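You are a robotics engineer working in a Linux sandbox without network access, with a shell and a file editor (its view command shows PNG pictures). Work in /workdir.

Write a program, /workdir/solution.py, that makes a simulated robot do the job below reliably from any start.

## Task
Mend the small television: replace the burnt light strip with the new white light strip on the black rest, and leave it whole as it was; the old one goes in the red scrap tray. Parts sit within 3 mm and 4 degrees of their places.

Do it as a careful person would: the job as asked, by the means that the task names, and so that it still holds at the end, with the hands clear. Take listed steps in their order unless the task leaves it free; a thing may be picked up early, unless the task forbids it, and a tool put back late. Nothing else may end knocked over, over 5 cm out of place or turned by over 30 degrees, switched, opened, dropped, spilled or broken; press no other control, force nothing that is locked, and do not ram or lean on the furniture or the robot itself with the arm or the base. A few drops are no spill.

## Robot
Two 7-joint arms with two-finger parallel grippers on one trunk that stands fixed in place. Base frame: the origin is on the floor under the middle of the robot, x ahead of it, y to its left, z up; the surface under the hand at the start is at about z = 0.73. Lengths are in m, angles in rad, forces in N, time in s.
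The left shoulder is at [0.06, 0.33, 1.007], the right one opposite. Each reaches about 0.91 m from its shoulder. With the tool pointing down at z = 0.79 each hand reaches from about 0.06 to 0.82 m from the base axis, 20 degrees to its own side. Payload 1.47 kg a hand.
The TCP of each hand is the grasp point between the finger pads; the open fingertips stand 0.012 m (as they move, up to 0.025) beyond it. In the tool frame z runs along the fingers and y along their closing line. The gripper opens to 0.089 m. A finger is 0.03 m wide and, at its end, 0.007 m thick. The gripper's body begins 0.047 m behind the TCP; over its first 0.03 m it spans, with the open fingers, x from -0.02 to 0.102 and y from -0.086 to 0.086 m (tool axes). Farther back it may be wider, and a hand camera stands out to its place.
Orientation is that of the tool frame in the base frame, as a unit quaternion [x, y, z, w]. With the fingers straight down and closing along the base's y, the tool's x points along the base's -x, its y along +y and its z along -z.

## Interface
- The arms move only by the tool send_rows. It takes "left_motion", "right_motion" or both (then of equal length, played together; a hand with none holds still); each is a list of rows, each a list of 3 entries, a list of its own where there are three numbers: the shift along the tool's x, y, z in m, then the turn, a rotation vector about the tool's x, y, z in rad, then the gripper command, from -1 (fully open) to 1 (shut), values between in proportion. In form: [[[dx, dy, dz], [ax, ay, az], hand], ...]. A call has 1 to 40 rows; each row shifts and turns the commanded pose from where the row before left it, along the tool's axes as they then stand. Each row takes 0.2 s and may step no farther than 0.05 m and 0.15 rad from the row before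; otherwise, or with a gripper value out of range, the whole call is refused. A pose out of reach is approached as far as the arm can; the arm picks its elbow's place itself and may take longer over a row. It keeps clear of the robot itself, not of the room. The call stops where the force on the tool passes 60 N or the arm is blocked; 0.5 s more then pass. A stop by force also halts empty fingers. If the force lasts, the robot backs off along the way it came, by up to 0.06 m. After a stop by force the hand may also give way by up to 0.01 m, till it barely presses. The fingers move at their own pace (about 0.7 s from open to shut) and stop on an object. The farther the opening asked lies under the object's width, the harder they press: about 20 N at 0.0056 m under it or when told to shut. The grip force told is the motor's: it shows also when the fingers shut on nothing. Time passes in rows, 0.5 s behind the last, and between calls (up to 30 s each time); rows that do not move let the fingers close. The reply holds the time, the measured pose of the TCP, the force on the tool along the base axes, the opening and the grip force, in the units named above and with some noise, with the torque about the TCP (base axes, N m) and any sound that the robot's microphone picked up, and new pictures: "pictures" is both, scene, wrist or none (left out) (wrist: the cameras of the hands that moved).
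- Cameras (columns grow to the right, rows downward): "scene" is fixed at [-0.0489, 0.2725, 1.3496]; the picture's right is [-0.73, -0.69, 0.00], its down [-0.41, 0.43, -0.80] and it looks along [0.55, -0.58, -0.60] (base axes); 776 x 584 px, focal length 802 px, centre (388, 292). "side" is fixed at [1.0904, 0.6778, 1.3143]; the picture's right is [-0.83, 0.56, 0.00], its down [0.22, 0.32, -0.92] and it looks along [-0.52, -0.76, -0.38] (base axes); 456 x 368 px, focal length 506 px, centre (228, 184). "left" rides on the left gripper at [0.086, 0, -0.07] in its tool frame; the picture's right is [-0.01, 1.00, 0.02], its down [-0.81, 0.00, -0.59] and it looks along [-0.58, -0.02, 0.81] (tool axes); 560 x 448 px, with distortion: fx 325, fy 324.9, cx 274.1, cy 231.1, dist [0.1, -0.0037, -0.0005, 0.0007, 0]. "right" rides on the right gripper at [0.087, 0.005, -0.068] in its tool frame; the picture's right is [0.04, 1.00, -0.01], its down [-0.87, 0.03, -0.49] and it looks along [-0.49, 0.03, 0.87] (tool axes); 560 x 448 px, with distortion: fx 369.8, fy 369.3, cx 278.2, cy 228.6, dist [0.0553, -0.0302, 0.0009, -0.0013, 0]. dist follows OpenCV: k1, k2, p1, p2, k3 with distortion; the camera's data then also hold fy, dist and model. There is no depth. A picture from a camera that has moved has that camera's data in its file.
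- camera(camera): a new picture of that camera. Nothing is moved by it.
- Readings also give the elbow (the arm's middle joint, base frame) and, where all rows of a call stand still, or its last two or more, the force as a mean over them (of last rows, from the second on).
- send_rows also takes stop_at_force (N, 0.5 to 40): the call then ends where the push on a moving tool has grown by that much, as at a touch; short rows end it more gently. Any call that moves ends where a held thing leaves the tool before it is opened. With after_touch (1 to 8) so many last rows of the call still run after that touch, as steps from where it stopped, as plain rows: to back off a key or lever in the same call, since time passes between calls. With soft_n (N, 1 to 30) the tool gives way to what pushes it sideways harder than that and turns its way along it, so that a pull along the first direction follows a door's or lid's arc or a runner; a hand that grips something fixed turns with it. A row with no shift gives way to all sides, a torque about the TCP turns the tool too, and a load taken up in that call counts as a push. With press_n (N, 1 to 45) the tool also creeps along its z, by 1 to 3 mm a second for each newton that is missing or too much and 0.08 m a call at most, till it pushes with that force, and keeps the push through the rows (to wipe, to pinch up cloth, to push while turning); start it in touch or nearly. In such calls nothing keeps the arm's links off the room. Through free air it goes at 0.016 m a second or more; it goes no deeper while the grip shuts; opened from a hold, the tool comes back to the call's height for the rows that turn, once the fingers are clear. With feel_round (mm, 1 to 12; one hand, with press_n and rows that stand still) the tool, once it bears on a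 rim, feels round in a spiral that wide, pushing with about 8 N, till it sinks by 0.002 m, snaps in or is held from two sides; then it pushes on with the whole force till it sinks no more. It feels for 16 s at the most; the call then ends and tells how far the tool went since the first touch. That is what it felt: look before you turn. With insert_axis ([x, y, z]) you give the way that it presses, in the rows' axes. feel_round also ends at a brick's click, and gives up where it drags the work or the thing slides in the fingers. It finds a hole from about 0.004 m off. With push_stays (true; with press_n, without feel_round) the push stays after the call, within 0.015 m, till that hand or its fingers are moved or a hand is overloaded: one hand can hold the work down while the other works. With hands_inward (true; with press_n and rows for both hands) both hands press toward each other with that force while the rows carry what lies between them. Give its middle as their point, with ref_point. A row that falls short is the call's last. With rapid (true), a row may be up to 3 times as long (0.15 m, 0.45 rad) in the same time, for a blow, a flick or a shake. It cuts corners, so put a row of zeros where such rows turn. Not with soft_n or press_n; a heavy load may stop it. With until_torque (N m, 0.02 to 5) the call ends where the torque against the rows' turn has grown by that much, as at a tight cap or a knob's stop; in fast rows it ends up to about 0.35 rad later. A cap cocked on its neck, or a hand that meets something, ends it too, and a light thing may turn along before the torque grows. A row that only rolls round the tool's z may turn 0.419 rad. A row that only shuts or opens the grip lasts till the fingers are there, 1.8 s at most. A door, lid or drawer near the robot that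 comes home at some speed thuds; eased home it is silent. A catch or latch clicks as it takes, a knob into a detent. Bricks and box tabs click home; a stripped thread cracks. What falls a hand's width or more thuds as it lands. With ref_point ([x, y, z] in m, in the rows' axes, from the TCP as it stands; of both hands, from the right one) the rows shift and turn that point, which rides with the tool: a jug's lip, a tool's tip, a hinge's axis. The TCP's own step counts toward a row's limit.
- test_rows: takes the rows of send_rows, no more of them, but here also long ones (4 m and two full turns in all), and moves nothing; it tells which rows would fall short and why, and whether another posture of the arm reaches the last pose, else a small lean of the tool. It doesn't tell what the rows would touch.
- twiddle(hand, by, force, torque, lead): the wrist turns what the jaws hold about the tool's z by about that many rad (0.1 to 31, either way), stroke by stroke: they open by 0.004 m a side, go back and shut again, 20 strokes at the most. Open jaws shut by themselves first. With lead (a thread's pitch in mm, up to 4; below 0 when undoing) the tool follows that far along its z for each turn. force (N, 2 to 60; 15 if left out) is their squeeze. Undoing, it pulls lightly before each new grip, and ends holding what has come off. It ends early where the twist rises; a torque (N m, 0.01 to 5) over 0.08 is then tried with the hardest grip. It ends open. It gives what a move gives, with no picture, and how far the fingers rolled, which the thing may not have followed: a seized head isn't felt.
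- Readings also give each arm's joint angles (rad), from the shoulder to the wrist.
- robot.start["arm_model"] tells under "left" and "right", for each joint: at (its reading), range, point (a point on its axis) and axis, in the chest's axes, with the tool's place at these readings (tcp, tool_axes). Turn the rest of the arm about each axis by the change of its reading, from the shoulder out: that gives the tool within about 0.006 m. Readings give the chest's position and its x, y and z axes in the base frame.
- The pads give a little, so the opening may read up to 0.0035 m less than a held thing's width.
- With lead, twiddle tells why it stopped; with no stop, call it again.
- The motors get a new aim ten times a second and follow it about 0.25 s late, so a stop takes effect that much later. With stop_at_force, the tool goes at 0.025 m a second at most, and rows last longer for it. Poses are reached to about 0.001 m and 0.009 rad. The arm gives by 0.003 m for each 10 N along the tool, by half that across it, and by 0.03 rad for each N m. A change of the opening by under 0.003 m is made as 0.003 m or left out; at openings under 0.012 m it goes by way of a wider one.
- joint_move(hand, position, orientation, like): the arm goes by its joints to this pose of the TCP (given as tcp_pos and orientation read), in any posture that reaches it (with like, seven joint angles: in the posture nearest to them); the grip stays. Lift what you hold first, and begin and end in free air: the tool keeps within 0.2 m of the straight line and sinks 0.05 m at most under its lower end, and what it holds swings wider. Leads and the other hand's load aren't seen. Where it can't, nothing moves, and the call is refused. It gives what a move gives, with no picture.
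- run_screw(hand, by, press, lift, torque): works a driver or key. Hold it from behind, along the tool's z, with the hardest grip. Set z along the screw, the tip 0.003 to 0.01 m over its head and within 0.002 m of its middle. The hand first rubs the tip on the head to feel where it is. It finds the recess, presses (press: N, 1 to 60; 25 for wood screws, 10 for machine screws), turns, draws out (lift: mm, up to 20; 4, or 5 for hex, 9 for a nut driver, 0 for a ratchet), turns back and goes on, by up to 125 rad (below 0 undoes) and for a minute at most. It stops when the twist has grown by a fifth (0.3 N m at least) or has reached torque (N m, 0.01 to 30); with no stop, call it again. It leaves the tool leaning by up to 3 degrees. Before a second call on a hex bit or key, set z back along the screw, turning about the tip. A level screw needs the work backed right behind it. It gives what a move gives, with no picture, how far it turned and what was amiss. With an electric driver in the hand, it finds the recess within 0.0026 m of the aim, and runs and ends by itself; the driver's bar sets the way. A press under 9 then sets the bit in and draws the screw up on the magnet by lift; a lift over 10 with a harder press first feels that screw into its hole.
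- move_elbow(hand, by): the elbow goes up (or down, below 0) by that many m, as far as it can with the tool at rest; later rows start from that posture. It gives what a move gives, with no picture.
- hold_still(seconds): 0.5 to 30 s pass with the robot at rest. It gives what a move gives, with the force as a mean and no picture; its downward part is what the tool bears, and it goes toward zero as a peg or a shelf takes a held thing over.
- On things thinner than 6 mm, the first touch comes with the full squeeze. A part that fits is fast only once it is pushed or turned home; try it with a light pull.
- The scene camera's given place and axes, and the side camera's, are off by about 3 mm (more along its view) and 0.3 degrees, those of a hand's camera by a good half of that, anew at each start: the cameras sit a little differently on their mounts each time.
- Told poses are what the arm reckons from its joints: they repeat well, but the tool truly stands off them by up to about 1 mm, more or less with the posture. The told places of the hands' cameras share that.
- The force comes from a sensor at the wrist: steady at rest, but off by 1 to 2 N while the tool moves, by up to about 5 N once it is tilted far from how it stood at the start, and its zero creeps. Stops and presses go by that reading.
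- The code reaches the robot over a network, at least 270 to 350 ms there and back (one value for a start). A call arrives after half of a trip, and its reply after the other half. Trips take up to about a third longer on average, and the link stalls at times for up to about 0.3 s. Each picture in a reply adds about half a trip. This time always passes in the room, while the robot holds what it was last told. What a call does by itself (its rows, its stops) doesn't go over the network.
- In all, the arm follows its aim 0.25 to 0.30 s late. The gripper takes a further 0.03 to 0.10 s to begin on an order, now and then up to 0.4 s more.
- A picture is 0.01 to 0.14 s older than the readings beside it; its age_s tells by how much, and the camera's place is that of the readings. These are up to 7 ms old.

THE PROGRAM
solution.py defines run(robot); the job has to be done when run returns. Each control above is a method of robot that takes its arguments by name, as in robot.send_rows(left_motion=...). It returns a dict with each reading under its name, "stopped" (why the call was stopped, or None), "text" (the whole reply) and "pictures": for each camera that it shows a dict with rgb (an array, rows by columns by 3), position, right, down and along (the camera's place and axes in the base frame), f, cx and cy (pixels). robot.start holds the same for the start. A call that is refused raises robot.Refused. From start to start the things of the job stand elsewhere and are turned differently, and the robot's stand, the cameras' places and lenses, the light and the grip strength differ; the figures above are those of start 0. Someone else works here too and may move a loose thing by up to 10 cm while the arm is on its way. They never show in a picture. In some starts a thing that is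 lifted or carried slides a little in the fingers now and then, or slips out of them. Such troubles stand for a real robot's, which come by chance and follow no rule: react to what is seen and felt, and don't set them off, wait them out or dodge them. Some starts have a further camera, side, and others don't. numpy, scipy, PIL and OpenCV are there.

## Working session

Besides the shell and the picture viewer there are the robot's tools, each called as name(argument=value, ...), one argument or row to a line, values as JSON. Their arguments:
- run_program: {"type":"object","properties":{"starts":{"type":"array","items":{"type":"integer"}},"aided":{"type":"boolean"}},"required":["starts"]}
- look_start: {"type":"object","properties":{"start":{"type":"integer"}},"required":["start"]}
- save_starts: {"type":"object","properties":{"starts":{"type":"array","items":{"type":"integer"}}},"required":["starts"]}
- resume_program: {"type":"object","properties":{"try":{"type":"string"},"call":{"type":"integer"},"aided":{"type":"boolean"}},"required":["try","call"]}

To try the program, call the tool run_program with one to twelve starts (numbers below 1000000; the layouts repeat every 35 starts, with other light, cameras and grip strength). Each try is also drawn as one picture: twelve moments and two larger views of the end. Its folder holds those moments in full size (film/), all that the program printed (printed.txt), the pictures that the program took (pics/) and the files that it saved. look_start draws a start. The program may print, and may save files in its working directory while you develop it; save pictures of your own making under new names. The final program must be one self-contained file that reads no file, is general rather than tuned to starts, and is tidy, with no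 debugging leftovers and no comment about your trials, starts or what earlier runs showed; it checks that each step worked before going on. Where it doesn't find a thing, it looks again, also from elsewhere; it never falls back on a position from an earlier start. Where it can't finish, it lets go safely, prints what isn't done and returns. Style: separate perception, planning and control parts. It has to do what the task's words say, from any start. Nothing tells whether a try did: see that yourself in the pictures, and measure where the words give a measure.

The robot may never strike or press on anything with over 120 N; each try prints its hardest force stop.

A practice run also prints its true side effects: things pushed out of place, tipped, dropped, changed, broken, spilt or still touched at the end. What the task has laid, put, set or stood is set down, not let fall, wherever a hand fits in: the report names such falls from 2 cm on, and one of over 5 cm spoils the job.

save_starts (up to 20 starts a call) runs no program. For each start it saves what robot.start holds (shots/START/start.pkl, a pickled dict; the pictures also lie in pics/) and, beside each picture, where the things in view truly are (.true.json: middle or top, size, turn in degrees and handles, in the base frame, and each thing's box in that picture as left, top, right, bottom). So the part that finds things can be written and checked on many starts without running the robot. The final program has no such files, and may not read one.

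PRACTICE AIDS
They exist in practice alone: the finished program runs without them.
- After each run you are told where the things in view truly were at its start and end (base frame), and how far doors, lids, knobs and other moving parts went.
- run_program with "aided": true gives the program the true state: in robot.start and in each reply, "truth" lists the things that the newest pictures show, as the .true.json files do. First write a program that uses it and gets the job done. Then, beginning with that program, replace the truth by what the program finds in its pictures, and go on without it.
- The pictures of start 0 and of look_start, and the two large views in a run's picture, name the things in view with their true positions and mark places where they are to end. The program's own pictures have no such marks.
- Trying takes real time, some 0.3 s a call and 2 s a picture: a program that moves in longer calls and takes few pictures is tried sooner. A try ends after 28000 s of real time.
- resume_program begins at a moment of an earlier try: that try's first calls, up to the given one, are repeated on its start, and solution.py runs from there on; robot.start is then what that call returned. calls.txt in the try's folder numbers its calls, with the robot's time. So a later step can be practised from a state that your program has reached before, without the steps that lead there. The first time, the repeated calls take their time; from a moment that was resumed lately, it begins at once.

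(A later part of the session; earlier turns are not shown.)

```bash
cd /workdir && cat src/10_geometry.py src/20_view.py src/30_parts.py
```

```text
import functools
import itertools
from dataclasses import dataclass

import cv2
import numpy as np
from scipy import fft
from scipy.spatial import ConvexHull
from scipy.spatial.distance import cdist
from scipy.spatial.transform import Rotation

# =============================================================================
# Geometry: poses are 4 x 4 matrices, lengths are in m
# =============================================================================

X, Y, Z = np.eye(3)
HANDS = ("left", "right")
SIDE = {"left": 1.0, "right": -1.0}
OTHER = {"left": "right", "right": "left"}
FULL_OPENING = 0.0889
FINGER_HALF_WIDTH = 0.015


def pose_of(rotation, position):
    pose = np.eye(4)
    pose[:3, :3], pose[:3, 3] = rotation, position
    return pose


def shift(x=0.0, y=0.0, z=0.0):
    return pose_of(np.eye(3), (x, y, z))


def turn(axis, angle=1.0):
    return pose_of(cv2.Rodrigues(np.asarray(axis, float) * angle)[0], (0, 0, 0))


def inverse(pose):
    return pose_of(pose[:3, :3].T, -pose[:3, :3].T @ pose[:3, 3])


def apply(pose, points):
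    return np.asarray(points) @ pose[:3, :3].T + pose[:3, 3]


def rotation_vector(rotation):
    return Rotation.from_matrix(rotation[:3, :3]).as_rotvec()


def yaw_of(pose):
    return np.arctan2(-pose[0, 1], pose[1, 1])


def tilt_of(pose):
    return np.arccos(np.clip(pose[2, 2], -1, 1))


def level(position, yaw):
    return shift(*position) @ turn(Z, yaw)


def unit(vectors):
    return vectors / np.maximum(np.linalg.norm(vectors, axis=-1, keepdims=True), 1e-12)


def difference(pose, other):
    """Distance and angle between two poses."""
    return (np.linalg.norm(pose[:3, 3] - other[:3, 3]),
            np.linalg.norm(rotation_vector(inverse(pose) @ other)))


def facing(pose, like):
    """Of the two alike-looking poses of a symmetric part, the one turned most like `like`."""
    return pose if pose[:3, 1] @ like[:3, 1] >= 0 else pose @ turn(Z, np.pi)


def raised(pose, height):
    return shift(z=height) @ pose


def between(pose, other, share):
    turned = pose @ turn(rotation_vector(inverse(pose) @ other), share)
    return pose_of(turned[:3, :3], (1 - share) * pose[:3, 3] + share * other[:3, 3])


def box_corners(xs, ys, zs):
    return np.array(list(itertools.product(xs, ys, zs)), float)


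def box_surface(box, spacing):
    """Points all over the faces of an (xs, ys, zs) box."""
    points = box_corners(*(np.linspace(low, high, int((high - low) / spacing) + 2) for low, high in box))
    return points[np.isclose(points[:, :, None], np.array(box)).any((1, 2))]


def grown(box, margin):
    return np.array(box) + (-margin, margin)


def tip_length(opening):
    """How far the fingertips stand beyond the TCP; they swing on 55 mm links."""
    return np.sqrt(0.055 ** 2 - (opening / 2 - 0.009) ** 2) - 0.030


def hand_boxes(opening):
    """A hand's shape in the tool frame as (xs, ys, zs) boxes: six for the fingers, then camera and body."""
    pad, tip, half = opening / 2, tip_length(opening), FINGER_HALF_WIDTH
    fingers = [((-half, half), sorted((side * pad, side * (pad + thickness))), zs) for side in (1, -1)
               for thickness, zs in ((0.007, (tip - 0.018, tip)), (0.015, (tip - 0.04, tip - 0.018)),
                                     (0.042, (-0.077, tip - 0.04)))]
    return fingers + [((0.055, 0.115), (-0.028, 0.028), (-0.11, -0.05)), ((0.04, 0.1), (-0.02, 0.02), (-0.17, -0.11)),
                      ((-0.06, 0.04), (-0.065, 0.065), (-0.18, -0.077)), ((-0.02, 0.02), (-0.05, 0.05), (-0.077, -0.047))]


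@functools.lru_cache
def hand_points(opening, spacing):
    return np.vstack([box_surface(box, spacing) for box in hand_boxes(opening)])


def downward(yaw, lean=0.0):
    """A tool that points down, leaning about its closing line; a positive lean lifts the camera's side."""
    return turn(Z, yaw) @ turn(Y, np.pi + lean)


class Trouble(Exception):
    """A step can't be done, or it didn't work."""


# =============================================================================
# Perception
# =============================================================================

class View:
    """One picture with its camera; a hand's picture also knows the tool's pose and opening."""

    def __init__(self, picture, tool=None, opening=None, mount_error=np.eye(4)):
        self.rgb = np.asarray(picture["rgb"], np.float32)
        self.tool, self.opening = tool, opening
        axes = np.column_stack([picture[key] for key in ("right", "down", "along")])
        self.camera = pose_of(Rotation.from_matrix(axes).as_matrix(), picture["position"])
        self.focal = np.array([picture["f"], picture.get("fy", picture["f"])], float)
        self.centre = np.array([picture["cx"], picture["cy"]], float) - 0.5
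        self.distortion = np.array(picture.get("dist", np.zeros(5)), float)
        self.open_area = np.zeros(self.rgb.shape[:2], np.uint8)
        self.open_area[4:-4, 4:-4] = 1
        self._channels = {}
        if tool is not None:
            self.camera = tool @ mount_error @ inverse(tool) @ self.camera
            for box in hand_boxes(opening)[:6]:
                self.hide(apply(tool, box_corners(*grown(box, 0.001))))

    @property
    def eye(self):
        return self.camera[:3, 3]

    def project(self, points, camera=None):
        """Pixels of points; those well outside the field of view land far off the picture."""
        local = apply(inverse(self.camera if camera is None else camera), points)
        depth = np.maximum(local[..., 2], 1e-3)
        x, y = np.clip(local[..., 0] / depth, -5, 5), np.clip(local[..., 1] / depth, -5, 5)
        k1, k2, p1, p2, k3 = self.distortion
        r2 = np.minimum(x * x + y * y, 1.7)
        radial = 1 + r2 * (k1 + r2 * (k2 + r2 * k3))
        bent = np.stack([x * radial + 2 * p1 * x * y + p2 * (r2 + 2 * x * x),
                         y * radial + 2 * p2 * x * y + p1 * (r2 + 2 * y * y)], -1)
        return bent * self.focal + self.centre

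    def on_plane(self, pixel, height):
        """The point at this height that a pixel shows."""
        bent = ((np.asarray(pixel, float) - self.centre) / self.focal).reshape(1, 1, 2)
        straight = cv2.undistortPoints(bent, np.eye(3), self.distortion).ravel()
        ray = self.camera[:3, :3] @ np.append(straight, 1.0)
        return self.eye + ray * (height - self.eye[2]) / ray[2]

    def hide(self, corners):
        """Leave out of all measurements what a convex body covers."""
        hull = cv2.convexHull(np.rint(self.project(corners)).astype(np.int32))
        cv2.fillConvexPoly(self.open_area, hull, 0)

    def hide_balls(self, balls):
        depths = apply(inverse(self.camera), balls[:, :3])[:, 2]
        for pixel, radius, depth in zip(self.project(balls[:, :3]), balls[:, 3], depths):
            if depth > radius:
                cv2.circle(self.open_area, np.rint(pixel).astype(int).tolist(), int(self.focal[0] * radius / depth), 0, -1)

    def frames(self, points, camera=None, border=12):
        """Whether all the points lie inside the picture."""
        pixels = self.project(points, camera)
        return bool(np.all((pixels > border) & (pixels < np.array(self.open_area.shape[::-1]) - border)))

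    def shows(self, pixels):
        rows, columns = self.open_area.shape
        return self.open_area[np.clip(np.rint(pixels[..., 1]), 0, rows - 1).astype(int),
                              np.clip(np.rint(pixels[..., 0]), 0, columns - 1).astype(int)] > 0

    def channel(self, weights):
        """A mix of the logarithms of red, green and blue, so that the exposure drops out of its steps."""
        if weights not in self._channels:
            self._channels[weights] = np.log(self.rgb + 20) @ np.float32(weights)
        return self._channels[weights]


def sample(image, pixels):
    flat = pixels.reshape(len(pixels), -1, 2).astype(np.float32)
    values = cv2.remap(image, flat, None, cv2.INTER_LINEAR, borderMode=cv2.BORDER_REPLICATE)
    return values.reshape(pixels.shape[:-1] + image.shape[2:])


BRIGHTNESS, REDNESS, BLUENESS = (0.3, 0.4, 0.3), (1.0, -1.0, 0.0), (-1.0, 0.0, 1.0)


@dataclass
class Edges:
    """Points on a part's edges, with the edge's direction and the side on which the channel is higher."""
    points: np.ndarray
    tangents: np.ndarray
    uphill: np.ndarray

    def __add__(self, other):
        return Edges(*(np.vstack(pair) for pair in zip(vars(self).values(), vars(other).values())))

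    def __getitem__(self, chosen):
        return Edges(self.points[chosen], self.tangents[chosen], self.uphill[chosen])

    def moved(self, pose):
        return Edges(apply(pose, self.points), self.tangents @ pose[:3, :3].T, self.uphill @ pose[:3, :3].T)


NO_EDGES = Edges(*np.zeros((3, 0, 3)))


def circle(middle, radius, count=10):
    """A level circle round a dark spot."""
    angles = np.arange(count) * 2 * np.pi / count
    outward = np.column_stack([np.cos(angles), np.sin(angles), np.zeros(count)])
    return Edges(middle + radius * outward, np.cross(Z, outward), outward)


def line(start, end, uphill, spacing):
    start, end = np.array(start, float), np.array(end, float)
    count = max(2, round(np.linalg.norm(end - start) / spacing))
    points = np.linspace(start, end, count + 2)[1:-1]
    return Edges(points, np.tile(unit(end - start), (count, 1)), np.tile(uphill, (count, 1)).astype(float))


@dataclass
class Matches:
    """Where one view shows a model's edge points, and how many of them it could have shown."""
    view: View
    edges: Edges
    pixels: np.ndarray
    normals: np.ndarray
    expected: int


def match_edges(view, edges, pose, weights, reach, least_step=0.02):
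    """Look across each edge, `reach` pixels to either side, for a step of the right sign."""
    placed = edges.moved(pose)
    pixels = view.project(placed.points)
    along = unit(view.project(placed.points + 1e-3 * placed.tangents) - pixels)
    normals = along[:, ::-1] * (1, -1)
    normals *= np.sign(np.sum(normals * (view.project(placed.points + 1e-3 * placed.uphill) - pixels), 1))[:, None]
    seen = view.shows(pixels) & view.shows(pixels + reach * normals) & view.shows(pixels - reach * normals)
    edges, pixels, along, normals = edges[seen], pixels[seen], along[seen], normals[seen]
    if not seen.any():
        return Matches(view, edges, pixels, normals, 0)
    offsets = np.arange(-reach - 1.5, reach + 1.6, 0.5)
    grid = (pixels[:, None, None] + offsets[None, :, None, None] * normals[:, None, None]
            + np.arange(-2, 3)[None, None, :, None] * along[:, None, None])
    colours = sample(view.rgb, grid).mean(2)
    ahead, behind, offsets = colours[:, 4:], colours[:, :-4], offsets[2:-2]
    steps = np.log((ahead + 20) / (behind + 20)) @ weights
    is_peak = (steps[:, 1:-1] >= steps[:, :-2]) & (steps[:, 1:-1] >= steps[:, 2:])
    merit = np.sqrt(np.maximum(steps[:, 1:-1], 0)) * is_peak * np.exp(-0.5 * (offsets[1:-1] / reach) ** 2)
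    index, best = np.arange(len(pixels)), merit.argmax(1) + 1
    # The step's middle is taken in plain intensities: logarithms would draw it to the dark side.
    mix = weights / (ahead[index, best] + behind[index, best] + 40)
    slopes = np.einsum("nkc,nc->nk", ahead - behind, mix) * (np.abs(offsets - offsets[best, None]) <= 1.5)
    slopes = np.maximum(slopes - 0.5 * slopes.max(1, keepdims=True), 1e-9)
    found = pixels + normals * (slopes @ offsets / slopes.sum(1))[:, None]
    good = (merit.max(1) > 0) & (steps[index, best] > least_step)
    return Matches(view, edges[good], found[good], normals[good], len(pixels))


def robust_solve(residuals, freedom, prior, tolerance):
    """Gauss-Newton on pixel residuals, with each unknown held near `prior` by its `freedom`."""
    values = np.zeros(len(freedom))
    start = residuals(values)
    jacobian = np.column_stack([(residuals(1e-5 * axis) - start) / 1e-5 for axis in np.eye(len(freedom))])
    stiffness = 1 / np.maximum(freedom, 1e-7) ** 2
    errors = start
    for width in tolerance * np.array([3, 2, 1.5, 1, 1, 1]):
        weighted = jacobian.T / (1 + (errors / width) ** 2) ** 2
        values = np.linalg.solve(weighted @ jacobian + np.diag(stiffness), stiffness * prior - weighted @ start)
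        errors = start + jacobian @ values
    return values, errors


def nudge(values):
    """A small shift, turn and growth as one matrix."""
    return shift(*values[:3]) @ turn(values[3:6]) @ np.diag([1 + values[6]] * 3 + [1])


def pixel_errors(matches, pose):
    return np.concatenate([np.sum((m.view.project(apply(pose, m.edges.points)) - m.pixels) * m.normals, 1)
                           for m in matches])


def finger_outline():
    """The outline of the open fingertips as the hand's own camera sees it, in the tool frame."""
    pad, tip, back, front = FULL_OPENING / 2, 0.0106, -0.0152, 0.0144
    edges = NO_EDGES
    for side in (1, -1):
        inner, outer = side * pad, side * (pad + 0.0071)
        edges += line((-0.011, inner, tip), (0.011, inner, tip), -side * Y, 0.0015)
        edges += line((back, inner, tip - 0.005), (back, inner, tip - 0.022), -side * Y, 0.0015)
        edges += line((front, inner + side * 0.002, tip), (front, outer - side * 0.0006, tip), Z, 0.0007)
        edges += line((0.015, outer, tip - 0.004), (0.015, outer, tip - 0.014), side * Y, 0.0015)
    return edges


def measure_mount_error(pictures, tools):
    """How a hand's camera sits off its told place, from where it sees its own open fingers."""
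    views = [View(picture) for picture in pictures]
    for view, tool in zip(views, tools):
        view.camera = inverse(tool) @ view.camera
    best, best_share = np.eye(4), 0.0
    for depth in (0.0, -0.005, 0.005):
        pose = shift(-0.6 * depth, 0, 0.8 * depth)
        for reach in (14, 8, 4, 2):
            matches = [match_edges(view, finger_outline(), pose, BRIGHTNESS, reach, 0.1) for view in views]
            step, errors = robust_solve(lambda values: pixel_errors(matches, pose @ shift(*values)),
                                        np.full(3, 0.01), np.zeros(3), reach / 3)
            pose = pose @ shift(*step)
        share = np.sum(np.abs(errors) < 0.7) / max(1, sum(m.expected for m in matches))
        if share > best_share:
            best, best_share = inverse(pose), share
    return best, best_share


class TopView:
    """A level grid on which pictures are laid out as if seen from straight above."""

    def __init__(self, middle, radius, cell):
        self.cell = cell
        self.xs, self.ys = (middle[i] + np.arange(-radius, radius, cell) for i in (0, 1))

    def pixels(self, view, plane):
        """Pixels of the grid's points; `plane` is the pose of the grid."""
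        xs, ys = np.meshgrid(self.xs, self.ys, indexing="ij")
        return view.project(apply(plane, np.stack([xs, ys, np.zeros_like(xs)], -1)))

    def cells(self, points):
        index = np.rint((np.asarray(points)[..., :2] - (self.xs[0], self.ys[0])) / self.cell).astype(int)
        index = np.clip(index, 0, (len(self.xs) - 1, len(self.ys) - 1))
        return index[..., 0], index[..., 1]


# --- What the parts look like. Sizes are nominal; one measured factor scales them all. ---

def rectangle(half, uphill_inward, spacing, middle=(0, 0, 0)):
    """The four sides of a level rectangle, each with its outward direction."""
    for across, along in ((X, Y), (Y, X)):
        for outward in (across, -across):
            mid, reach = middle + outward * np.append(half, 0), along * np.append(half, 0)
            yield line(mid - reach, mid + reach, -outward if uphill_inward else outward, spacing), outward


def wall_angle(edges, wall_normal, depth, eye):
    """Under what angle an eye sees the wall below each edge point; negative where it is hidden."""
    sight = eye - edges.points
    return depth * (sight @ wall_normal) / np.sum(sight ** 2, 1)


def typical(views, points, weights):
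    """The median of a channel over those points that the views show; NaN if they show none."""
    values = []
    for view in views:
        pixels = view.project(points)
        values.extend(sample(view.channel(weights), pixels)[view.shows(pixels)])
    return np.median(values) if values else np.nan


class Part:
    """A part's long axis is its y; `pose` is where it was last known to be."""
    channel = BRIGHTNESS
    search_cell = 0.0025
    least_support = 40
    pose = None

    def __init__(self, name, scale, half, heights):
        self.name, self.scale = name, scale
        self.half = scale * np.array(half)
        self.bottom, self.top = scale * np.array(heights)

    def edges(self, eye=None):
        """The edges to be seen from `eye`, which is given in the part's frame."""
        raise NotImplementedError

    def plausible(self, views, pose):
        """Whether the colours at this pose are the part's."""
        return True

    def box(self):
        return (-self.half[0], self.half[0]), (-self.half[1], self.half[1]), (self.bottom, self.top)

    def blocks(self):
        """The boxes that a hand has to stay out of."""
        return [self.box()]

    def corners(self, pose=None, margin=0.0):
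        xs, ys, zs = self.box()
        return apply(self.pose if pose is None else pose, box_corners(*grown((xs, ys), margin), zs))


class Hollow(Part):
    """A floor with a rim round it; the origin is in the middle, level with the rim's top."""

    def __init__(self, name, scale, half, height, rim, depth):
        super().__init__(name, scale, half, (-height, 0.0))
        self.rim, self.depth = scale * rim, scale * depth

    def blocks(self):
        (xs, ys, zs), (x, y) = self.box(), self.half - self.rim
        return [(xs, ys, (zs[0], -self.depth)), ((xs[0], -x), ys, zs), ((x, xs[1]), ys, zs),
                (xs, (ys[0], -y), zs), (xs, (y, ys[1]), zs)]


class Panel(Hollow):
    """A sheet in a bright frame; when it is home, its top lies `seat_height` above the case's rim."""

    def __init__(self, name, scale, half, height, rim, depth, side_height, seat_height, dark):
        super().__init__(name, scale, half, height, rim, depth)
        self.side_height, self.seat_height, self.dark = scale * side_height, scale * seat_height, dark
        self.grip_width = self.rim

    def edges(self, eye=None):
        found = NO_EDGES
        for half, sign, depth in ((self.half, 1, self.side_height), (self.half - self.rim, -1, self.depth)):
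            for side, outward in rectangle(half, sign > 0, 0.005):
                if eye is not None:    # a wall seen as a sliver would blur the edge above it
                    angle = wall_angle(side, sign * outward, depth, eye)
                    side = side[(angle < 0.001) | (angle > 0.012)]
                found += side
        return found

    def plausible(self, views, pose):
        ring = sum((side for side, _ in rectangle(self.half - self.rim / 2, True, 0.02)), NO_EDGES).points
        rim, sheet = (typical(views, apply(pose, points), BRIGHTNESS) for points in (ring, 0.55 * ring))
        return np.isnan(rim - sheet) or (rim - sheet > 0.35) == self.dark


def screen_part(scale):
    return Panel("screen", scale, (0.0837, 0.1327), height=0.029, rim=0.0137, depth=0.009,
                 side_height=0.029, seat_height=0.023, dark=True)


def diffuser_part(scale):
    return Panel("diffuser", scale, (0.080, 0.129), height=0.017, rim=0.009, depth=0.010,
                 side_height=0.012, seat_height=0.012, dark=False)


class Strip(Part):
    """A light strip; the origin is in the middle of the board's upper face."""
    search_cell = 0.0015
    least_support = 22
    PADS = (-0.066, -0.022, 0.022, 0.066)
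    LENSES = (-0.09, 0.0, 0.09)

    def __init__(self, scale, burnt):
        super().__init__("burnt strip" if burnt else "new strip", scale, (0.009, 0.110), (-0.002, 0.0077))
        self.burnt, self.grip_width = burnt, scale * 0.015
        self.outline_shows = True    # not so for a white board over the case's white floor

    def pads(self):
        size, spots = self.scale * np.array([0.00355, 0.00448]), self.scale * np.array(self.PADS)
        return sum((side for y in spots for side, _ in rectangle(size, False, 0.0025, y * Y)), NO_EDGES)

    def edges(self, eye=None):
        found, lenses = self.pads(), self.scale * np.array(self.LENSES)
        if not self.burnt:
            found = sum((circle(y * Y + self.top * Z, 0.00195 * self.scale) for y in lenses), found)
        if self.outline_shows:
            outline = sum((side for side, _ in rectangle(self.half, not self.burnt, 0.004)), NO_EDGES)
            found += outline[np.abs(outline.points[:, 1:2] - lenses).min(1) > 0.012]
        return found

    def board_redness(self, views, pose):
        return typical(views, apply(pose, self.scale * box_corners((-0.0065, 0.0065), self.PADS, (0,))), REDNESS)

    def plausible(self, views, pose):
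        pads = typical(views, apply(pose, self.scale * box_corners((0,), self.PADS, (0,))), REDNESS)
        redder = pads - self.board_redness(views, pose)
        return redder < 0.05 if self.burnt else redder > 0.05


class Post(Part):
    """A support post, a cylinder with a pointed top; the origin is in the middle of its foot."""
    channel = BLUENESS
    least_support = 16

    def __init__(self, scale):
        super().__init__("post", scale, (0.007, 0.007), (0.0, 0.0184))
        self.grip_width = scale * 0.014
        rings = ((0.007, 0.0), (0.007, 0.013), (0.001, 0.0184))
        self.skin = scale * np.vstack([circle(height * Z, radius, 36).points for radius, height in rings])

    def edges(self, eye=None):
        middle = self.skin.mean(0)
        sight, *across = np.linalg.svd([middle - eye])[2]
        rays = self.skin - eye
        flat = 1000 * (rays @ np.transpose(across)) / (rays @ sight)[:, None]
        corners = self.skin[cv2.convexHull(flat.astype(np.float32), returnPoints=False).ravel()]
        following = np.roll(corners, 1, 0)
        points = (corners + following) / 2
        return Edges(points, unit(following - corners), unit(middle - points))


class Case(Hollow):
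    """The open case, with a seat for a strip on either side (-1, 1) and a pin at either end of each."""
    search_cell = 0.002

    def __init__(self, scale):
        super().__init__("case", scale, (0.080, 0.129), height=0.038, rim=0.004, depth=0.026)
        self.strip = Strip(scale, burnt=False)
        self.filled_seats = (-1, 1)

    def seat(self, side):
        return shift(side * 0.038 * self.scale, 0, -self.strip.bottom - self.depth)

    def pin(self, side, end):
        """Where a post's foot is when the post is home."""
        return self.seat(side) @ shift(y=end * 0.045 * self.scale)

    def edges(self, eye=None):
        found = sum((self.strip.pads().moved(self.seat(side)) for side in self.filled_seats), NO_EDGES)
        for side, outward in rectangle(self.half - self.rim, True, 0.005):
            if eye is not None and wall_angle(side, -outward, 1.0, eye)[0] > 0:
                side = side.moved(shift(z=-0.002 * self.scale))    # the white lining ends below the rim
            found += side
        return found

    def plausible(self, views, pose):
        return not self.filled_seats or any(self.strip.plausible(views, pose @ self.seat(side))
                                            for side in self.filled_seats)


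class Tray(Hollow):
    channel = REDNESS
    least_support = 25

    def __init__(self, scale):
        super().__init__("scrap tray", scale, (0.035, 0.130), height=0.022, rim=0.003, depth=0.018)

    def edges(self, eye=None):
        found = NO_EDGES
        for side, outward in rectangle(self.half, True, 0.006):
            if eye is not None:
                wall_shows = wall_angle(side, outward, 1.0, eye)[0] > 0
                side = side.moved(shift(z=self.bottom + 0.0015 if wall_shows else -0.0015))
            found += side
        return found

    def plausible(self, views, pose):
        floor = box_corners((-0.02, 0.02), np.linspace(-0.1, 0.1, 6), (-self.depth / 2,))
        return typical(views, apply(pose, floor), REDNESS) > 0.4
```

```bash
cd /workdir && cat src/35_finding.py
```

```text
# --- Finding a part: a coarse search over a plane, then a fit of its edges in the pictures. ---

# What a fit may change: shifts along and turns about the part's axes, and its size.
LEVEL_AT_HEIGHT = np.array([1, 1, 0, 0, 0, 8, 0])
LEVEL = np.array([1, 1, 1, 0, 0, 8, 0])
ANY_POSE = np.array([1, 1, 1, 8, 8, 8, 0])
ANY_HEIGHT = np.array([0, 0, 1, 0, 0, 0, 0])
ANY_SIZE = np.array([0, 0, 0, 0, 0, 0, 8])


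@dataclass
class Sighting:
    pose: np.ndarray
    growth: float    # size relative to the model
    support: int     # edge points that the pictures confirm
    share: float     # ... as a share of those in view


def fit(part, views, guess, freedom, slack=0.005):
    """Refine a pose that is at most about `slack` off."""
    pose, total = guess, np.zeros(7)
    for fraction in (1, 0.7, 0.45, 0.25, 0.1, 0):
        matches, reaches = [], []
        for view in views:
            pixels_per_metre = view.focal[0] / np.linalg.norm(view.eye - pose[:3, 3])
            reaches.append(np.clip(round(fraction * slack * pixels_per_metre), 3, 30))
            edges = part.edges(apply(np.linalg.inv(pose), view.eye))
            matches.append(match_edges(view, edges, pose, part.channel, reaches[-1]))
        if sum(len(m.pixels) for m in matches) < 10:
            return Sighting(guess, 1.0, 0, 0.0)
        step, errors = robust_solve(lambda values: pixel_errors(matches, pose @ nudge(values)),
                                    freedom * slack / 2, -total, max(reaches) / 2.5)
        pose, total = pose @ nudge(step), total + step
    growth, support = np.linalg.norm(pose[:3, 0]), int(np.sum(np.abs(errors) < 1.2))
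    return Sighting(pose_of(pose[:3, :3] / growth, pose[:3, 3]), growth, support,
                    support / sum(m.expected for m in matches))


def slope_field(part, views, grid, plane):
    """Directions in which the part's channel rises on a plane, as complex numbers of at most unit size."""
    field, count = 0j, 0.0
    for view in views:
        pixels = grid.pixels(view, plane)
        image = cv2.GaussianBlur(sample(view.channel(part.channel), pixels), (0, 0), 0.9)
        seen = cv2.erode(view.shows(pixels).astype(np.uint8), np.ones((5, 5)))
        along_x, along_y = np.gradient(image)
        slope = along_x + 1j * along_y
        field, count = field + seen * slope / (np.abs(slope) + 0.04), count + seen
    return (field / np.sqrt(np.maximum(count, 1))).astype(np.complex64)


def search(part, views, plane, radius, yaw_range=np.pi / 2, count=3):
    """The likeliest poses, with scores, within `radius` of a plane's origin and `yaw_range` of its axes."""
    grid = TopView((0, 0), radius + np.linalg.norm(part.half) + 0.005, part.search_cell)
    size = (fft.next_fast_len(len(grid.xs)),) * 2
    spectrum = fft.fft2(slope_field(part, views, grid, plane), size)
    near = np.hypot(grid.xs[:, None], grid.ys) <= radius
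    edges, peaks = part.edges(), []
    for yaw in np.arange(-yaw_range, yaw_range, np.radians(1.5)):
        turned, pattern = edges.moved(turn(Z, yaw)), np.zeros(size, np.complex64)
        cells = np.rint(turned.points[:, :2] / grid.cell).astype(int)
        np.add.at(pattern, tuple(cells.T), turned.uphill[:, 0] + 1j * turned.uphill[:, 1])
        scores = fft.ifft2(spectrum * np.conj(fft.fft2(pattern))).real[:len(near), :len(near)] * near
        i, j = np.unravel_index(scores.argmax(), scores.shape)
        peaks.append((scores[i, j] / len(cells), plane @ level((grid.xs[i], grid.ys[j], 0), yaw)))
    distinct = []
    for score, pose in sorted(peaks, key=lambda peak: -peak[0]):
        gaps = [difference(pose, other) for _, other in distinct]
        if len(distinct) < count and all(distance > 0.008 or angle > 0.1 for distance, angle in gaps):
            distinct.append((score, pose))
    return distinct


def best_sighting(part, views, guesses, freedom, slack=0.005, least_share=0.6):
    """The best supported fit that looks like the part, or None."""
    sightings = [fit(part, views, guess, freedom, slack) for guess in guesses]
    sightings = [s for s in sightings
                 if s.share >= least_share and s.support >= part.least_support and part.plausible(views, s.pose)]
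    return max(sightings, key=lambda s: s.support * s.share, default=None)


def spot_screen(view, plane, radius):
    """The screen as it would be if it lay in `plane`, whatever its size; None if the view doesn't show it."""
    peaks = []
    for scale in (0.88, 0.92, 0.96, 1.0, 1.04, 1.08, 1.12):
        part = screen_part(scale)
        part.search_cell = 0.005
        peaks += [(score, pose, part) for score, pose in search(part, [view], plane, radius, count=1)]
    _, guess, part = max(peaks, key=lambda peak: peak[0])
    sighting = best_sighting(part, [view], [guess], LEVEL_AT_HEIGHT + ANY_SIZE, 0.008)
    if sighting:
        sighting.growth *= part.scale
    return sighting


def measure_screen(views, near):
    """The screen's pose and size, from where the lines of sight of two views to its middle meet."""
    sightings = [spot_screen(view, near, 0.15) for view in views]
    if not all(sightings):
        return None
    rays = [s.pose[:3, 3] - view.eye for s, view in zip(sightings, views)]
    stretch = np.linalg.lstsq(np.column_stack([rays[0], -rays[1]]), views[1].eye - views[0].eye, rcond=None)[0][0]
    scale = sightings[0].growth * stretch
    guess = pose_of(sightings[0].pose[:3, :3], views[0].eye + stretch * rays[0])
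    sighting = best_sighting(screen_part(scale), views, [guess], LEVEL + ANY_SIZE)
    if sighting:
        sighting.growth *= scale
    return sighting


def blue_spots(view, case, height):
    """Where, at this height, the blue things inside the case would stand."""
    floor = apply(case.pose, box_corners(*grown(case.box()[:2], -0.006), (-case.depth, -0.008)))
    inside = np.zeros_like(view.open_area)
    cv2.fillConvexPoly(inside, cv2.convexHull(np.rint(view.project(floor)).astype(np.int32)), 1)
    inside = (inside & view.open_area) > 0
    if not inside.any():
        return []
    blueness = cv2.blur(view.channel(BLUENESS), (3, 3))
    blue = inside & (blueness > np.median(blueness[inside]) + 0.2)
    _, _, stats, middles = cv2.connectedComponentsWithStats(blue.astype(np.uint8))
    return [view.on_plane(middle, height) for middle, stat in zip(middles[1:], stats[1:]) if stat[-1] > 80]


class Bench:
    """What is known of the work place: the table's height, the bare parts of its mat, and the parts."""

    def __init__(self, screen_pose, scale):
        self.screen, self.diffuser, self.case = screen_part(scale), diffuser_part(scale), Case(scale)
        self.old_strip, self.new_strip, self.tray = Strip(scale, True), Strip(scale, False), Tray(scale)
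        self.posts = {(side, end): Post(scale) for side in (-1, 1) for end in (-1, 1)}
        self.screen.pose = screen_pose
        self.case.pose = raised(screen_pose, -self.screen.seat_height)
        self.in_set = [self.case, self.screen]    # the parts that move when the case moves
        self.table = self.case.pose[2, 3] + self.case.bottom
        self.grid = TopView(screen_pose[:2, 3], 0.7, 0.005)
        self.bare_mat = np.zeros((len(self.grid.xs), len(self.grid.ys)), bool)

    def placed_parts(self):
        parts = self.screen, self.diffuser, self.case, self.old_strip, self.new_strip, self.tray, *self.posts.values()
        return [part for part in parts if part.pose is not None]

    def note(self, part, pose):
        """Record where a part was seen. The case, or a panel on it, also tells where the rest of the set is."""
        if part in self.in_set and isinstance(part, Hollow):
            change = pose @ inverse(part.pose)
            for other in self.in_set:
                other.pose = change @ other.pose
        part.pose = pose

    def put_in_set(self, part, place):
        part.pose = self.case.pose @ place
        if part not in self.in_set:
            self.in_set.append(part)

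    def take_from_set(self, part):
        if part in self.in_set:
            self.in_set.remove(part)

    def on_table(self, part, pose):
        return level((*pose[:2, 3], self.table - part.bottom), yaw_of(pose))

    def map_mat(self, views):
        """Mark where any of the views shows the blue of the mat that lies round the set."""
        places = np.stack(np.meshgrid(self.grid.xs, self.grid.ys, [0.0], indexing="ij"), -1)[:, :, 0]
        outside = (np.abs(apply(inverse(self.case.pose), places)[..., :2]) - self.case.half).max(-1)
        bare = np.zeros_like(self.bare_mat)
        for view in views:
            pixels = self.grid.pixels(view, shift(z=self.table))
            red, green, blue = np.log(sample(cv2.blur(view.rgb, (3, 3)), pixels) + 6).transpose(2, 0, 1)
            hue, seen = np.stack([blue - red, green - red], -1), view.shows(pixels)
            ring = hue[seen & (outside > 0.02) & (outside < 0.2) & (hue[..., 0] > 0.15)]
            if len(ring) > 200:
                usual = np.median(ring, 0)
                bare |= seen & (np.linalg.norm(hue - usual, axis=-1) < 0.05 + 0.3 * usual[0])
        bare = cv2.morphologyEx(bare.astype(np.uint8), cv2.MORPH_CLOSE, np.ones((2, 2)))
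        _, labels, stats, _ = cv2.connectedComponentsWithStats(cv2.morphologyEx(bare, cv2.MORPH_OPEN, np.ones((5, 5))))
        near_set = np.unique(labels[outside < 0.15])
        self.bare_mat = np.isin(labels, near_set[near_set > 0])
```

```bash
cd /workdir && cat src/40_planning.py src/50_control.py
```

```text
# =============================================================================
# Planning
# =============================================================================

YAWS = np.radians(np.arange(0, 360, 22.5))
TRAVEL_HEIGHT = 0.12     # of an empty hand above the table
CARRY_CLEARANCE = 0.01   # of a carried part above what it passes
HOVER = 0.06             # of a hand above its grip, for a last look
ARM_GAP = 0.015          # between the balls that cover the two arms


def cheapest(options, further_cost):
    """Of (cost, option) pairs, the option with the least cost plus further cost; None if all are infinite."""
    best, least = None, np.inf
    for cost, option in sorted(options, key=lambda pair: pair[0]):
        if cost >= least:
            break
        total = cost + further_cost(option)
        if total < least:
            best, least = option, total
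    return best


def gap_between(balls, others):
    return (cdist(balls[:, :3], others[:, :3]) - balls[:, 3:] - others[:, 3]).min()


def overlap(corners, others):
    """Whether two convex bodies overlap as seen from above."""
    outlines = (cv2.convexHull(np.float32(1000 * points[:, :2])) for points in (corners, others))
    return cv2.intersectConvexConvex(*outlines)[0] > 0


class Arm:
    """One arm's kinematics. Postures are kept well inside the joints' ranges, with the elbow up."""
    EASY_RANGE = np.array([(-2.2, 2.2), (-1.4, 1.8), (-1, 1), (0.7, 3.0), (-1.7, 1.7), (-0.3, 2.4), (-2.6, 2.6)])
    USED_JOINTS = [0, 1, 3, 4, 5, 6]

    def __init__(self, start, hand):
        model = start["arm_model"][hand]
        chest = pose_of(np.transpose(start["chest axes"]), start["chest position"])
        self.told_joints = np.array(model["at"])
        self.points, self.axes = apply(chest, model["point"]), unit(np.array(model["axis"]) @ chest[:3, :3].T)
        self.told_tool = chest @ pose_of(Rotation.from_matrix(np.transpose(model["tool_axes"])).as_matrix(), model["tcp"])
        self.shoulder = self.points[0]

    def chain(self, joints):
        """The tool's pose, and a point and the direction of each joint's axis."""
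        moved, points, axes = np.eye(4), [], []
        for point, axis, angle in zip(self.points, self.axes, joints - self.told_joints):
            points.append(apply(moved, point))
            axes.append(moved[:3, :3] @ axis)
            rotation = cv2.Rodrigues(axis * angle)[0]
            moved = moved @ pose_of(rotation, point - rotation @ point)
        return moved @ self.told_tool, np.array(points), np.array(axes)

    def posture(self, tool):
        """Joint angles that reach this pose with ease, or None."""
        wrist = apply(tool, -0.247 * Z) - self.shoulder
        if np.linalg.norm(wrist) > 0.72:
            return None
        bearing, sign = np.arctan2(wrist[1], wrist[0]), np.sign(self.axes[0, 2])
        roll = (bearing - yaw_of(tool)) % (2 * np.pi) - np.pi
        joints = np.array([sign * bearing, 0.4, 0, 1.8, 0, 1.0, sign * roll])
        for _ in range(18):
            reached, points, axes = self.chain(joints)
            error = np.append(tool[:3, 3] - reached[:3, 3], 0.3 * rotation_vector(tool @ inverse(reached)))
            if np.linalg.norm(error) < 2e-4:
                joints = (joints + np.pi) % (2 * np.pi) - np.pi
                return joints if np.all((joints > self.EASY_RANGE[:, 0]) & (joints < self.EASY_RANGE[:, 1])) else None
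            jacobian = np.hstack([np.cross(axes, reached[:3, 3] - points), 0.3 * axes])[self.USED_JOINTS]
            step = np.linalg.solve(jacobian @ jacobian.T + 1e-5 * np.eye(6), jacobian @ error)
            joints[self.USED_JOINTS] += step * min(1, 0.5 / np.abs(step).max())
        return None

    def balls(self, joints, opening):
        """Rows of x, y, z and radius that cover the hand and the links."""
        tool, points, _ = self.chain(joints)
        skeleton = [points[0], points[3], points[5], apply(tool, -0.247 * Z), apply(tool, -0.17 * Z)]
        links = np.vstack([np.linspace(start, end, 7) for start, end in zip(skeleton, skeleton[1:])])
        hand = apply(tool, hand_points(round(opening, 3), 0.03))
        return np.vstack([np.insert(hand, 3, 0.012, axis=1), np.insert(links, 3, 0.06, axis=1)])


def open_width(part):
    """How far the fingers open to go round a part."""
    return round(part.grip_width + (0.022 if isinstance(part, Panel) else 0.014), 3)


def grips(part):
    """Ways to hold a part, as (cost, the tool's pose in the part's frame)."""
    tip = tip_length(part.grip_width)
    if isinstance(part, Panel):    # the middle of a long side of its frame
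        for side, yaw in itertools.product((-1, 1), (-np.pi / 2, np.pi / 2)):
            yield 0.3 * (side > 0), shift(side * (part.half[0] - part.rim / 2), 0, tip - part.depth + 0.0015) @ downward(yaw)
        return
    # A post, or a strip's middle lens. Leaning fingers take it near their lower corner, to reach down far enough.
    gap, rise = (0.0012, 0.0012) if isinstance(part, Strip) else (0.003, 0.002)
    for yaw, lean in itertools.product(YAWS, np.radians([0, 8, -8, 16, -16, 24, -24, 32, 40])):
        inset = np.clip(rise / max(abs(np.sin(lean)), 1e-9), 0.005, FINGER_HALF_WIDTH)
        contact = shift(np.sign(lean) * (inset - FINGER_HALF_WIDTH), 0, tip)
        grip = raised(downward(yaw, lean), gap + inset * abs(np.sin(lean))) @ inverse(contact)
        yield abs(lean) + 0.3 * abs(np.cos(yaw)), grip


@dataclass
class Route:
    """Straight up to `leave`, by the joints to `arrive`, and straight down from there."""
    leave: np.ndarray
    arrive: np.ndarray
    posture: np.ndarray
    swept: np.ndarray


class Planner:
    """Chooses poses and paths. `state` tells the hands' joints, poses and openings and is only read."""

    def __init__(self, start, state):
        self.state, self.bench = state, None
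        self.arms = {hand: Arm(start, hand) for hand in HANDS}
        self.cameras = {hand: View(start["pictures"][hand]) for hand in HANDS}
        self.known_open = np.vstack([self.body(hand)[:, :2] for hand in HANDS])
        self.bounds = None

    def use(self, bench):
        """Walls may stand anywhere but over the mat and where the robot has been."""
        self.bench = bench
        i, j = np.nonzero(bench.bare_mat)
        mat = np.column_stack([bench.grid.xs[i], bench.grid.ys[j]])
        hull = ConvexHull(np.vstack([self.known_open, mat, bench.case.corners(margin=0.03)[:, :2]]))
        self.known_open, self.bounds = hull.points[hull.vertices], hull.equations

    def body(self, hand):
        return self.arms[hand].balls(self.state.joints(hand), self.state.opening(hand))

    def bodies_at(self, hand, tools, opening):
        arm = self.arms[hand]
        postures = [arm.posture(tool) for tool in tools]
        return np.vstack([arm.balls(self.state.joints(hand) if joints is None else joints, opening) for joints in postures])

    def effort(self, hand, *tools):
        """A small cost for going to these poses in turn; infinite if one is out of reach."""
        joints, cost = self.state.joints(hand), 0.0
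        for index, tool in enumerate(tools):
            posture = self.arms[hand].posture(tool)
            if posture is None or (index and abs(posture[6] - joints[6]) > 2.5):
                return np.inf
            joints, cost = posture, cost + 0.015 * np.abs(posture - joints).sum()
        return cost

    def has_room(self, tool, opening, margin, ignoring=()):
        """Whether a hand stays off the table, the parts, the walls and the leaflet that leans behind the set."""
        points = apply(tool, hand_points(round(opening, 3), 0.006 if margin < 0.005 else 0.015))
        case, heights = self.bench.case, points[:, 2] - self.bench.table
        behind = apply(inverse(case.pose), points)[:, 0] - case.half[0]
        if (heights.min() < margin or np.any(behind > 0.7 * heights)
                or np.max(points[:, :2] @ self.bounds[:, :2].T + self.bounds[:, 2]) > 0.05):
            return False
        for part in self.bench.placed_parts():
            if part not in ignoring:
                local = apply(inverse(part.pose), points[heights < 0.12 + margin])
                blocks = (grown(block, margin).T for block in part.blocks())
                if any(np.all((local > low) & (local < high), 1).any() for low, high in blocks):
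                    return False
        return True

    def line_is_clear(self, hand, target, opening):
        tools = [between(self.state.tool(hand), target, share) for share in np.linspace(0, 1, 8)]
        return all(self.has_room(tool, opening, 0.005) for tool in tools) and self.effort(hand, target) < 0.04

    def route(self, hand, target, opening, obstacle=None):
        """An empty hand's way to a pose, or None."""
        arm, opening = self.arms[hand], round(opening, 3)
        for height in TRAVEL_HEIGHT + np.array([0, 0.06, 0.14]):
            leave, arrive = (raised(tool, max(0, self.bench.table + height - apply(tool, hand_points(opening, 0.03))[:, 2].min()))
                             for tool in (self.state.tool(hand), target))
            first, last = arm.posture(leave), arm.posture(arrive)
            if last is None:
                return None
            postures = np.linspace(self.state.joints(hand) if first is None else first, last, 9)[1:]
            swept = np.vstack([arm.balls(joints, opening) for joints in postures] + [self.bodies_at(hand, [target], opening)])
            if (all(self.has_room(arm.chain(joints)[0], opening, 0.02) for joints in postures[:-1])
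                    and (obstacle is None or gap_between(swept, obstacle) > ARM_GAP)):
                return Route(leave, arrive, last, swept)
        return None

    def waiting_pose(self, hand, swept):
        """Where a hand can wait while the other arm sweeps this room."""
        arm, opening, other = self.arms[hand], self.state.opening(hand), self.body(OTHER[hand])
        options = []
        for bearing, reach, roll in itertools.product(np.radians(np.arange(-90, 91, 15)), (0.22, 0.3, 0.4, 0.5), (1, 2, 3)):
            tool = (level((*arm.shoulder[:2], self.bench.table + 0.22), bearing) @ shift(reach)
                    @ downward(roll * np.pi / 2))
            nearest = np.hypot(*(swept[:, :2] - tool[:2, 3]).T).min()
            options.append((-min(nearest, 0.3), tool))

        def further_cost(tool):
            effort = self.effort(hand, tool)
            fine = (effort < np.inf and self.has_room(tool, opening, 0.02)
                    and gap_between(self.bodies_at(hand, [tool], opening), swept) > 2 * ARM_GAP
                    and self.route(hand, tool, opening, other))
            return effort if fine else np.inf
        return cheapest(options, further_cost)

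    def viewpoint(self, hands, points, obstacle=None, unlike=()):
        """A hand, and its pose, whose camera takes in the points from nearby and from other sides than `unlike`."""
        middle, options = points.mean(0), []
        for hand, yaw, lean in itertools.product(hands, YAWS, (0, 0.35, -0.25, -0.5, 0.7, 1.0)):
            mount = self.state.mounts[hand]
            camera = downward(yaw, lean) @ mount
            sight = camera[:3, :3] @ unit(np.array([0, -0.12, 1]))    # a little away from the fingers
            repeat = sum(max(0, sight @ unit(middle - eye) - 0.8) for eye in unlike)
            cameras = ((away, pose_of(camera[:3, :3], middle - away * sight)) for away in np.arange(0.17, 0.65, 0.025))
            framing = (pair for pair in cameras if self.cameras[hand].frames(points, pair[1]))
            options += [(away + 0.4 * (1 + sight[2]) + 2 * repeat, (hand, camera @ inverse(mount)))
                        for away, camera in itertools.islice(framing, 0, 5, 2)]

        def further_cost(option):
            hand, tool = option
            effort, opening = self.effort(hand, tool), self.state.opening(hand)
            fine = (effort < np.inf and self.has_room(tool, opening, 0.025)
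                    and (obstacle is None or gap_between(self.bodies_at(hand, [tool], opening), obstacle) > 2 * ARM_GAP)
                    and self.route(hand, tool, opening, obstacle if self.state.is_busy(OTHER[hand]) else None))
            return effort if fine else np.inf
        return cheapest(options, further_cost)

    def grip_effort(self, hand, part, grip, places):
        """The cost of holding a part by this grip where it is and at the other places."""
        tools = [pose @ grip for pose in (part.pose, *places)]
        effort = self.effort(hand, *(raised(tool, height) for tool in tools for height in (HOVER + 0.05, 0)))
        fine = effort < np.inf and all(self.has_room(tool, open_width(part), 0.001, [part]) for tool in tools)
        return effort if fine else np.inf

    def grip(self, part, *places):
        """The hand and the grip with which to bring a part to these places, or None."""
        options = [(cost, (hand, grip)) for cost, grip in grips(part) for hand in HANDS]
        return cheapest(options, lambda option: self.grip_effort(option[0], part, option[1], places))

    def brace(self, hand, other_arm):
        """Where an open hand, rolled outward, rests its lower fingertip on the case's wall, and the wall's normal."""
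        case, options = self.bench.case, []
        walls = [(-X, (-case.half[0], SIDE[hand] * share * case.half[1])) for share in (0.85, 1.0)]
        walls += [(SIDE[hand] * Y, (share * case.half[0], SIDE[hand] * case.half[1])) for share in (-0.9, -0.5, 0, 0.5)]
        for (outward, spot), finger, roll in itertools.product(walls, (-1, 1), np.radians([38, 45, 52, 58])):
            yaw = np.arctan2(outward[1], outward[0]) - finger * np.pi / 2
            tool = (case.pose @ shift(*spot, 0.5 * case.bottom) @ turn(np.cross(Z, outward), roll) @ downward(yaw)
                    @ shift(0, -finger * FULL_OPENING / 2, -tip_length(FULL_OPENING)))
            options.append((0.1 * roll, (tool, case.pose[:3, :3] @ outward)))

        def further_cost(option):
            near = shift(*0.006 * option[1]) @ option[0]
            back = near @ shift(z=-0.05)
            effort = self.effort(hand, back, option[0])
            if effort == np.inf or not self.has_room(near, FULL_OPENING, 0.003):
                return np.inf
            gap = gap_between(self.bodies_at(hand, [back, near], FULL_OPENING), other_arm)
            fine = gap > ARM_GAP and self.route(hand, back, FULL_OPENING, other_arm if self.state.is_busy(OTHER[hand]) else None)
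            return effort + 3 * max(0, 0.04 - gap) if fine else np.inf
        return cheapest(options, further_cost)

    def parking_places(self, part):
        """(cost, pose) of the places on the bare mat where a panel fits."""
        bench, places = self.bench, []
        free = bench.bare_mat.astype(np.uint8)
        for other in bench.placed_parts():
            if other is not part:
                cells = np.column_stack(bench.grid.cells(other.corners(margin=0.01))[::-1])
                cv2.fillConvexPoly(free, cv2.convexHull(cells.astype(np.int32)), 0)
        room = cv2.distanceTransform(free, cv2.DIST_L2, 3) * bench.grid.cell
        footprint = box_surface((*part.box()[:2], (0, 0)), 0.015)
        for x, y, yaw in itertools.product(np.arange(-0.2, 0.11, 0.02), np.arange(-0.5, 0.51, 0.02), np.linspace(-0.6, 0.6, 7)):
            pose = bench.on_table(part, bench.case.pose @ level((x, y, 0), yaw))
            clearance = room[bench.grid.cells(apply(pose, footprint))].min()
            if clearance > 0.01:
                places.append((np.hypot(x, y) + 0.1 * abs(yaw) - 5 * min(clearance, 0.04), pose))
        return places

    def parking(self, part, needs_brace):
        """The hand, the grip and the place with which to lay a panel aside, or None."""
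        holds = []
        for hand, (cost, grip) in itertools.product(HANDS, grips(part)):
            if self.grip_effort(hand, part, grip, []) < np.inf:
                body = self.bodies_at(hand, [part.pose @ grip], open_width(part))
                margins = (m for m in (0.02, 0.005) if not needs_brace or self.brace(OTHER[hand], body + (0, 0, 0, m)))
                holds += [(cost - 5 * margin, hand, grip) for margin in itertools.islice(margins, 1)]
        options = [(cost + place_cost, (hand, grip, place))
                   for place_cost, place in self.parking_places(part) for cost, hand, grip in holds]
        return cheapest(options, lambda option: 0.3 * self.grip_effort(option[0], part, option[1], option[2:]))

    def carry_path(self, part, goal):
        """A held part's poses on a way that skims what lies below and ends just above the goal."""
        length, angle = difference(part.pose, goal)
        poses = [between(part.pose, goal, share) for share in np.linspace(0, 1, int(max(length / 0.025, angle / 0.1)) + 2)]
        others = [other.corners() for other in self.bench.placed_parts() if other is not part]
        tops = np.array([max([self.bench.table + 0.012] + [corners[:, 2].max() for corners in others
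                                                           if overlap(part.corners(pose, 0.03), corners)])
                         for pose in poses])
        tops = np.minimum(np.maximum.accumulate(tops), np.maximum.accumulate(tops[::-1])[::-1])
        return [raised(pose, top + CARRY_CLEARANCE - part.corners(pose)[:, 2].min()) for pose, top in zip(poses, tops)]


# =============================================================================
# Control
# =============================================================================

@dataclass
class Outcome:
    stopped: bool
    sound: str


class Hands:
    """Moves, grips and pictures. Rows count from the commanded pose, so that pose is kept track of as `aims`."""
    MOST_ROWS = 40

    def __init__(self, robot):
        self.robot, self.readings = robot, dict(robot.start)
        self.aims = {hand: self.tool(hand) for hand in HANDS}
        self.asked_openings = dict.fromkeys(HANDS, FULL_OPENING)
        pictures = robot.start["pictures"]
        self.mounts = {hand: inverse(self.tool(hand)) @ View(pictures[hand]).camera for hand in HANDS}
        self.mount_errors = {hand: measure_mount_error([pictures[hand]], [self.tool(hand)])[0] for hand in HANDS}

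    def tool(self, hand):
        rotation = Rotation.from_quat(self.readings[f"{hand}_orientation"]).as_matrix()
        return pose_of(rotation, self.readings[f"{hand}_tcp_pos"])

    def joints(self, hand):
        return np.array(self.readings[f"{hand}_joint angles"])

    def opening(self, hand):
        return float(np.clip(self.readings[f"{hand}_gripper_width"], 0, FULL_OPENING))

    def force(self, hand):
        return np.array(self.readings.get(f"{hand}_mean force", self.readings[f"{hand}_ft_force"]))

    def is_busy(self, hand):
        return self.asked_openings[hand] == 0

    def look(self, camera):
        picture = self.robot.camera(camera=camera)["pictures"][camera]
        if camera not in HANDS:
            return View(picture)
        tool = View(picture).camera @ inverse(self.mounts[camera])
        return View(picture, tool, self.opening(camera), self.mount_errors[camera])

    def move(self, hand, *poses, step=0.035, in_contact=False, **options):
        """Go through the poses in straight lines, `step` m a row at the most."""
        path = [self.aims[hand]]
        for pose in poses:
            length, angle = difference(path[-1], pose)
            shares = np.linspace(0, 1, int(max(length / step, angle / 0.12)) + 2)[1:]
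            path += [between(path[-1], pose, share) for share in shares]
        rows = [self._row(hand, inverse(before) @ after) for before, after in zip(path, path[1:])]
        outcome = self._send(hand, rows + [self._row(hand)] * (3 if in_contact else 0), **options)
        outcome.stopped |= difference(path[-1], self.tool(hand))[0] > (0.02 if in_contact else 0.005)
        # The joints' play scatters the readings round the aim, so a free hand's aim follows them only by half.
        self.aims[hand] = between(path[-1], self.tool(hand), 1.0 if outcome.stopped else 0.0 if in_contact else 0.5)
        return outcome

    def touch(self, hand, pose, force=4.0, step=0.0015):
        """Creep toward a pose until something resists with this force."""
        start = self.aims[hand]
        outcome = self.move(hand, pose, step=step, stop_at_force=force)
        if outcome.stopped:
            way, gone = pose[:3, 3] - start[:3, 3], self.tool(hand)[:3, 3] - start[:3, 3]
            self.aims[hand] = between(start, pose, gone @ way / (way @ way))
        return outcome

    def swing(self, hand, pose, posture):
        """Go to a pose by the joints, or else in a straight line."""
        try:
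            reply = self.robot.joint_move(hand=hand, position=pose[:3, 3].tolist(), like=posture.tolist(),
                                          orientation=Rotation.from_matrix(pose[:3, :3]).as_quat().tolist())
        except self.robot.Refused:
            return self.move(hand, pose)
        outcome = self._note(reply)
        self.aims[hand] = self.tool(hand) if outcome.stopped else pose
        return outcome

    def set_opening(self, hand, opening):
        if abs(opening - self.asked_openings[hand]) > 0.002:
            self.asked_openings[hand] = opening
            self._send(hand, [self._row(hand)] * 2)

    def _row(self, hand, change=np.eye(4)):
        command = float(np.clip(1 - 2 * self.asked_openings[hand] / FULL_OPENING, -1, 1))
        return [change[:3, 3].tolist(), rotation_vector(change).tolist(), command]

    def _send(self, hand, rows, **options):
        sounds = ""
        for first in range(0, len(rows), self.MOST_ROWS):
            outcome = self._note(self.robot.send_rows(**{f"{hand}_motion": rows[first:first + self.MOST_ROWS]}, **options))
            sounds += outcome.sound
            if outcome.stopped:
                break
        return Outcome(outcome.stopped, sounds)

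    def _note(self, reply):
        self.readings = {key: value for key, value in self.readings.items() if "mean force" not in key}
        self.readings.update(reply)
        return Outcome(bool(reply["stopped"]), str(reply.get("heard", "")))
```

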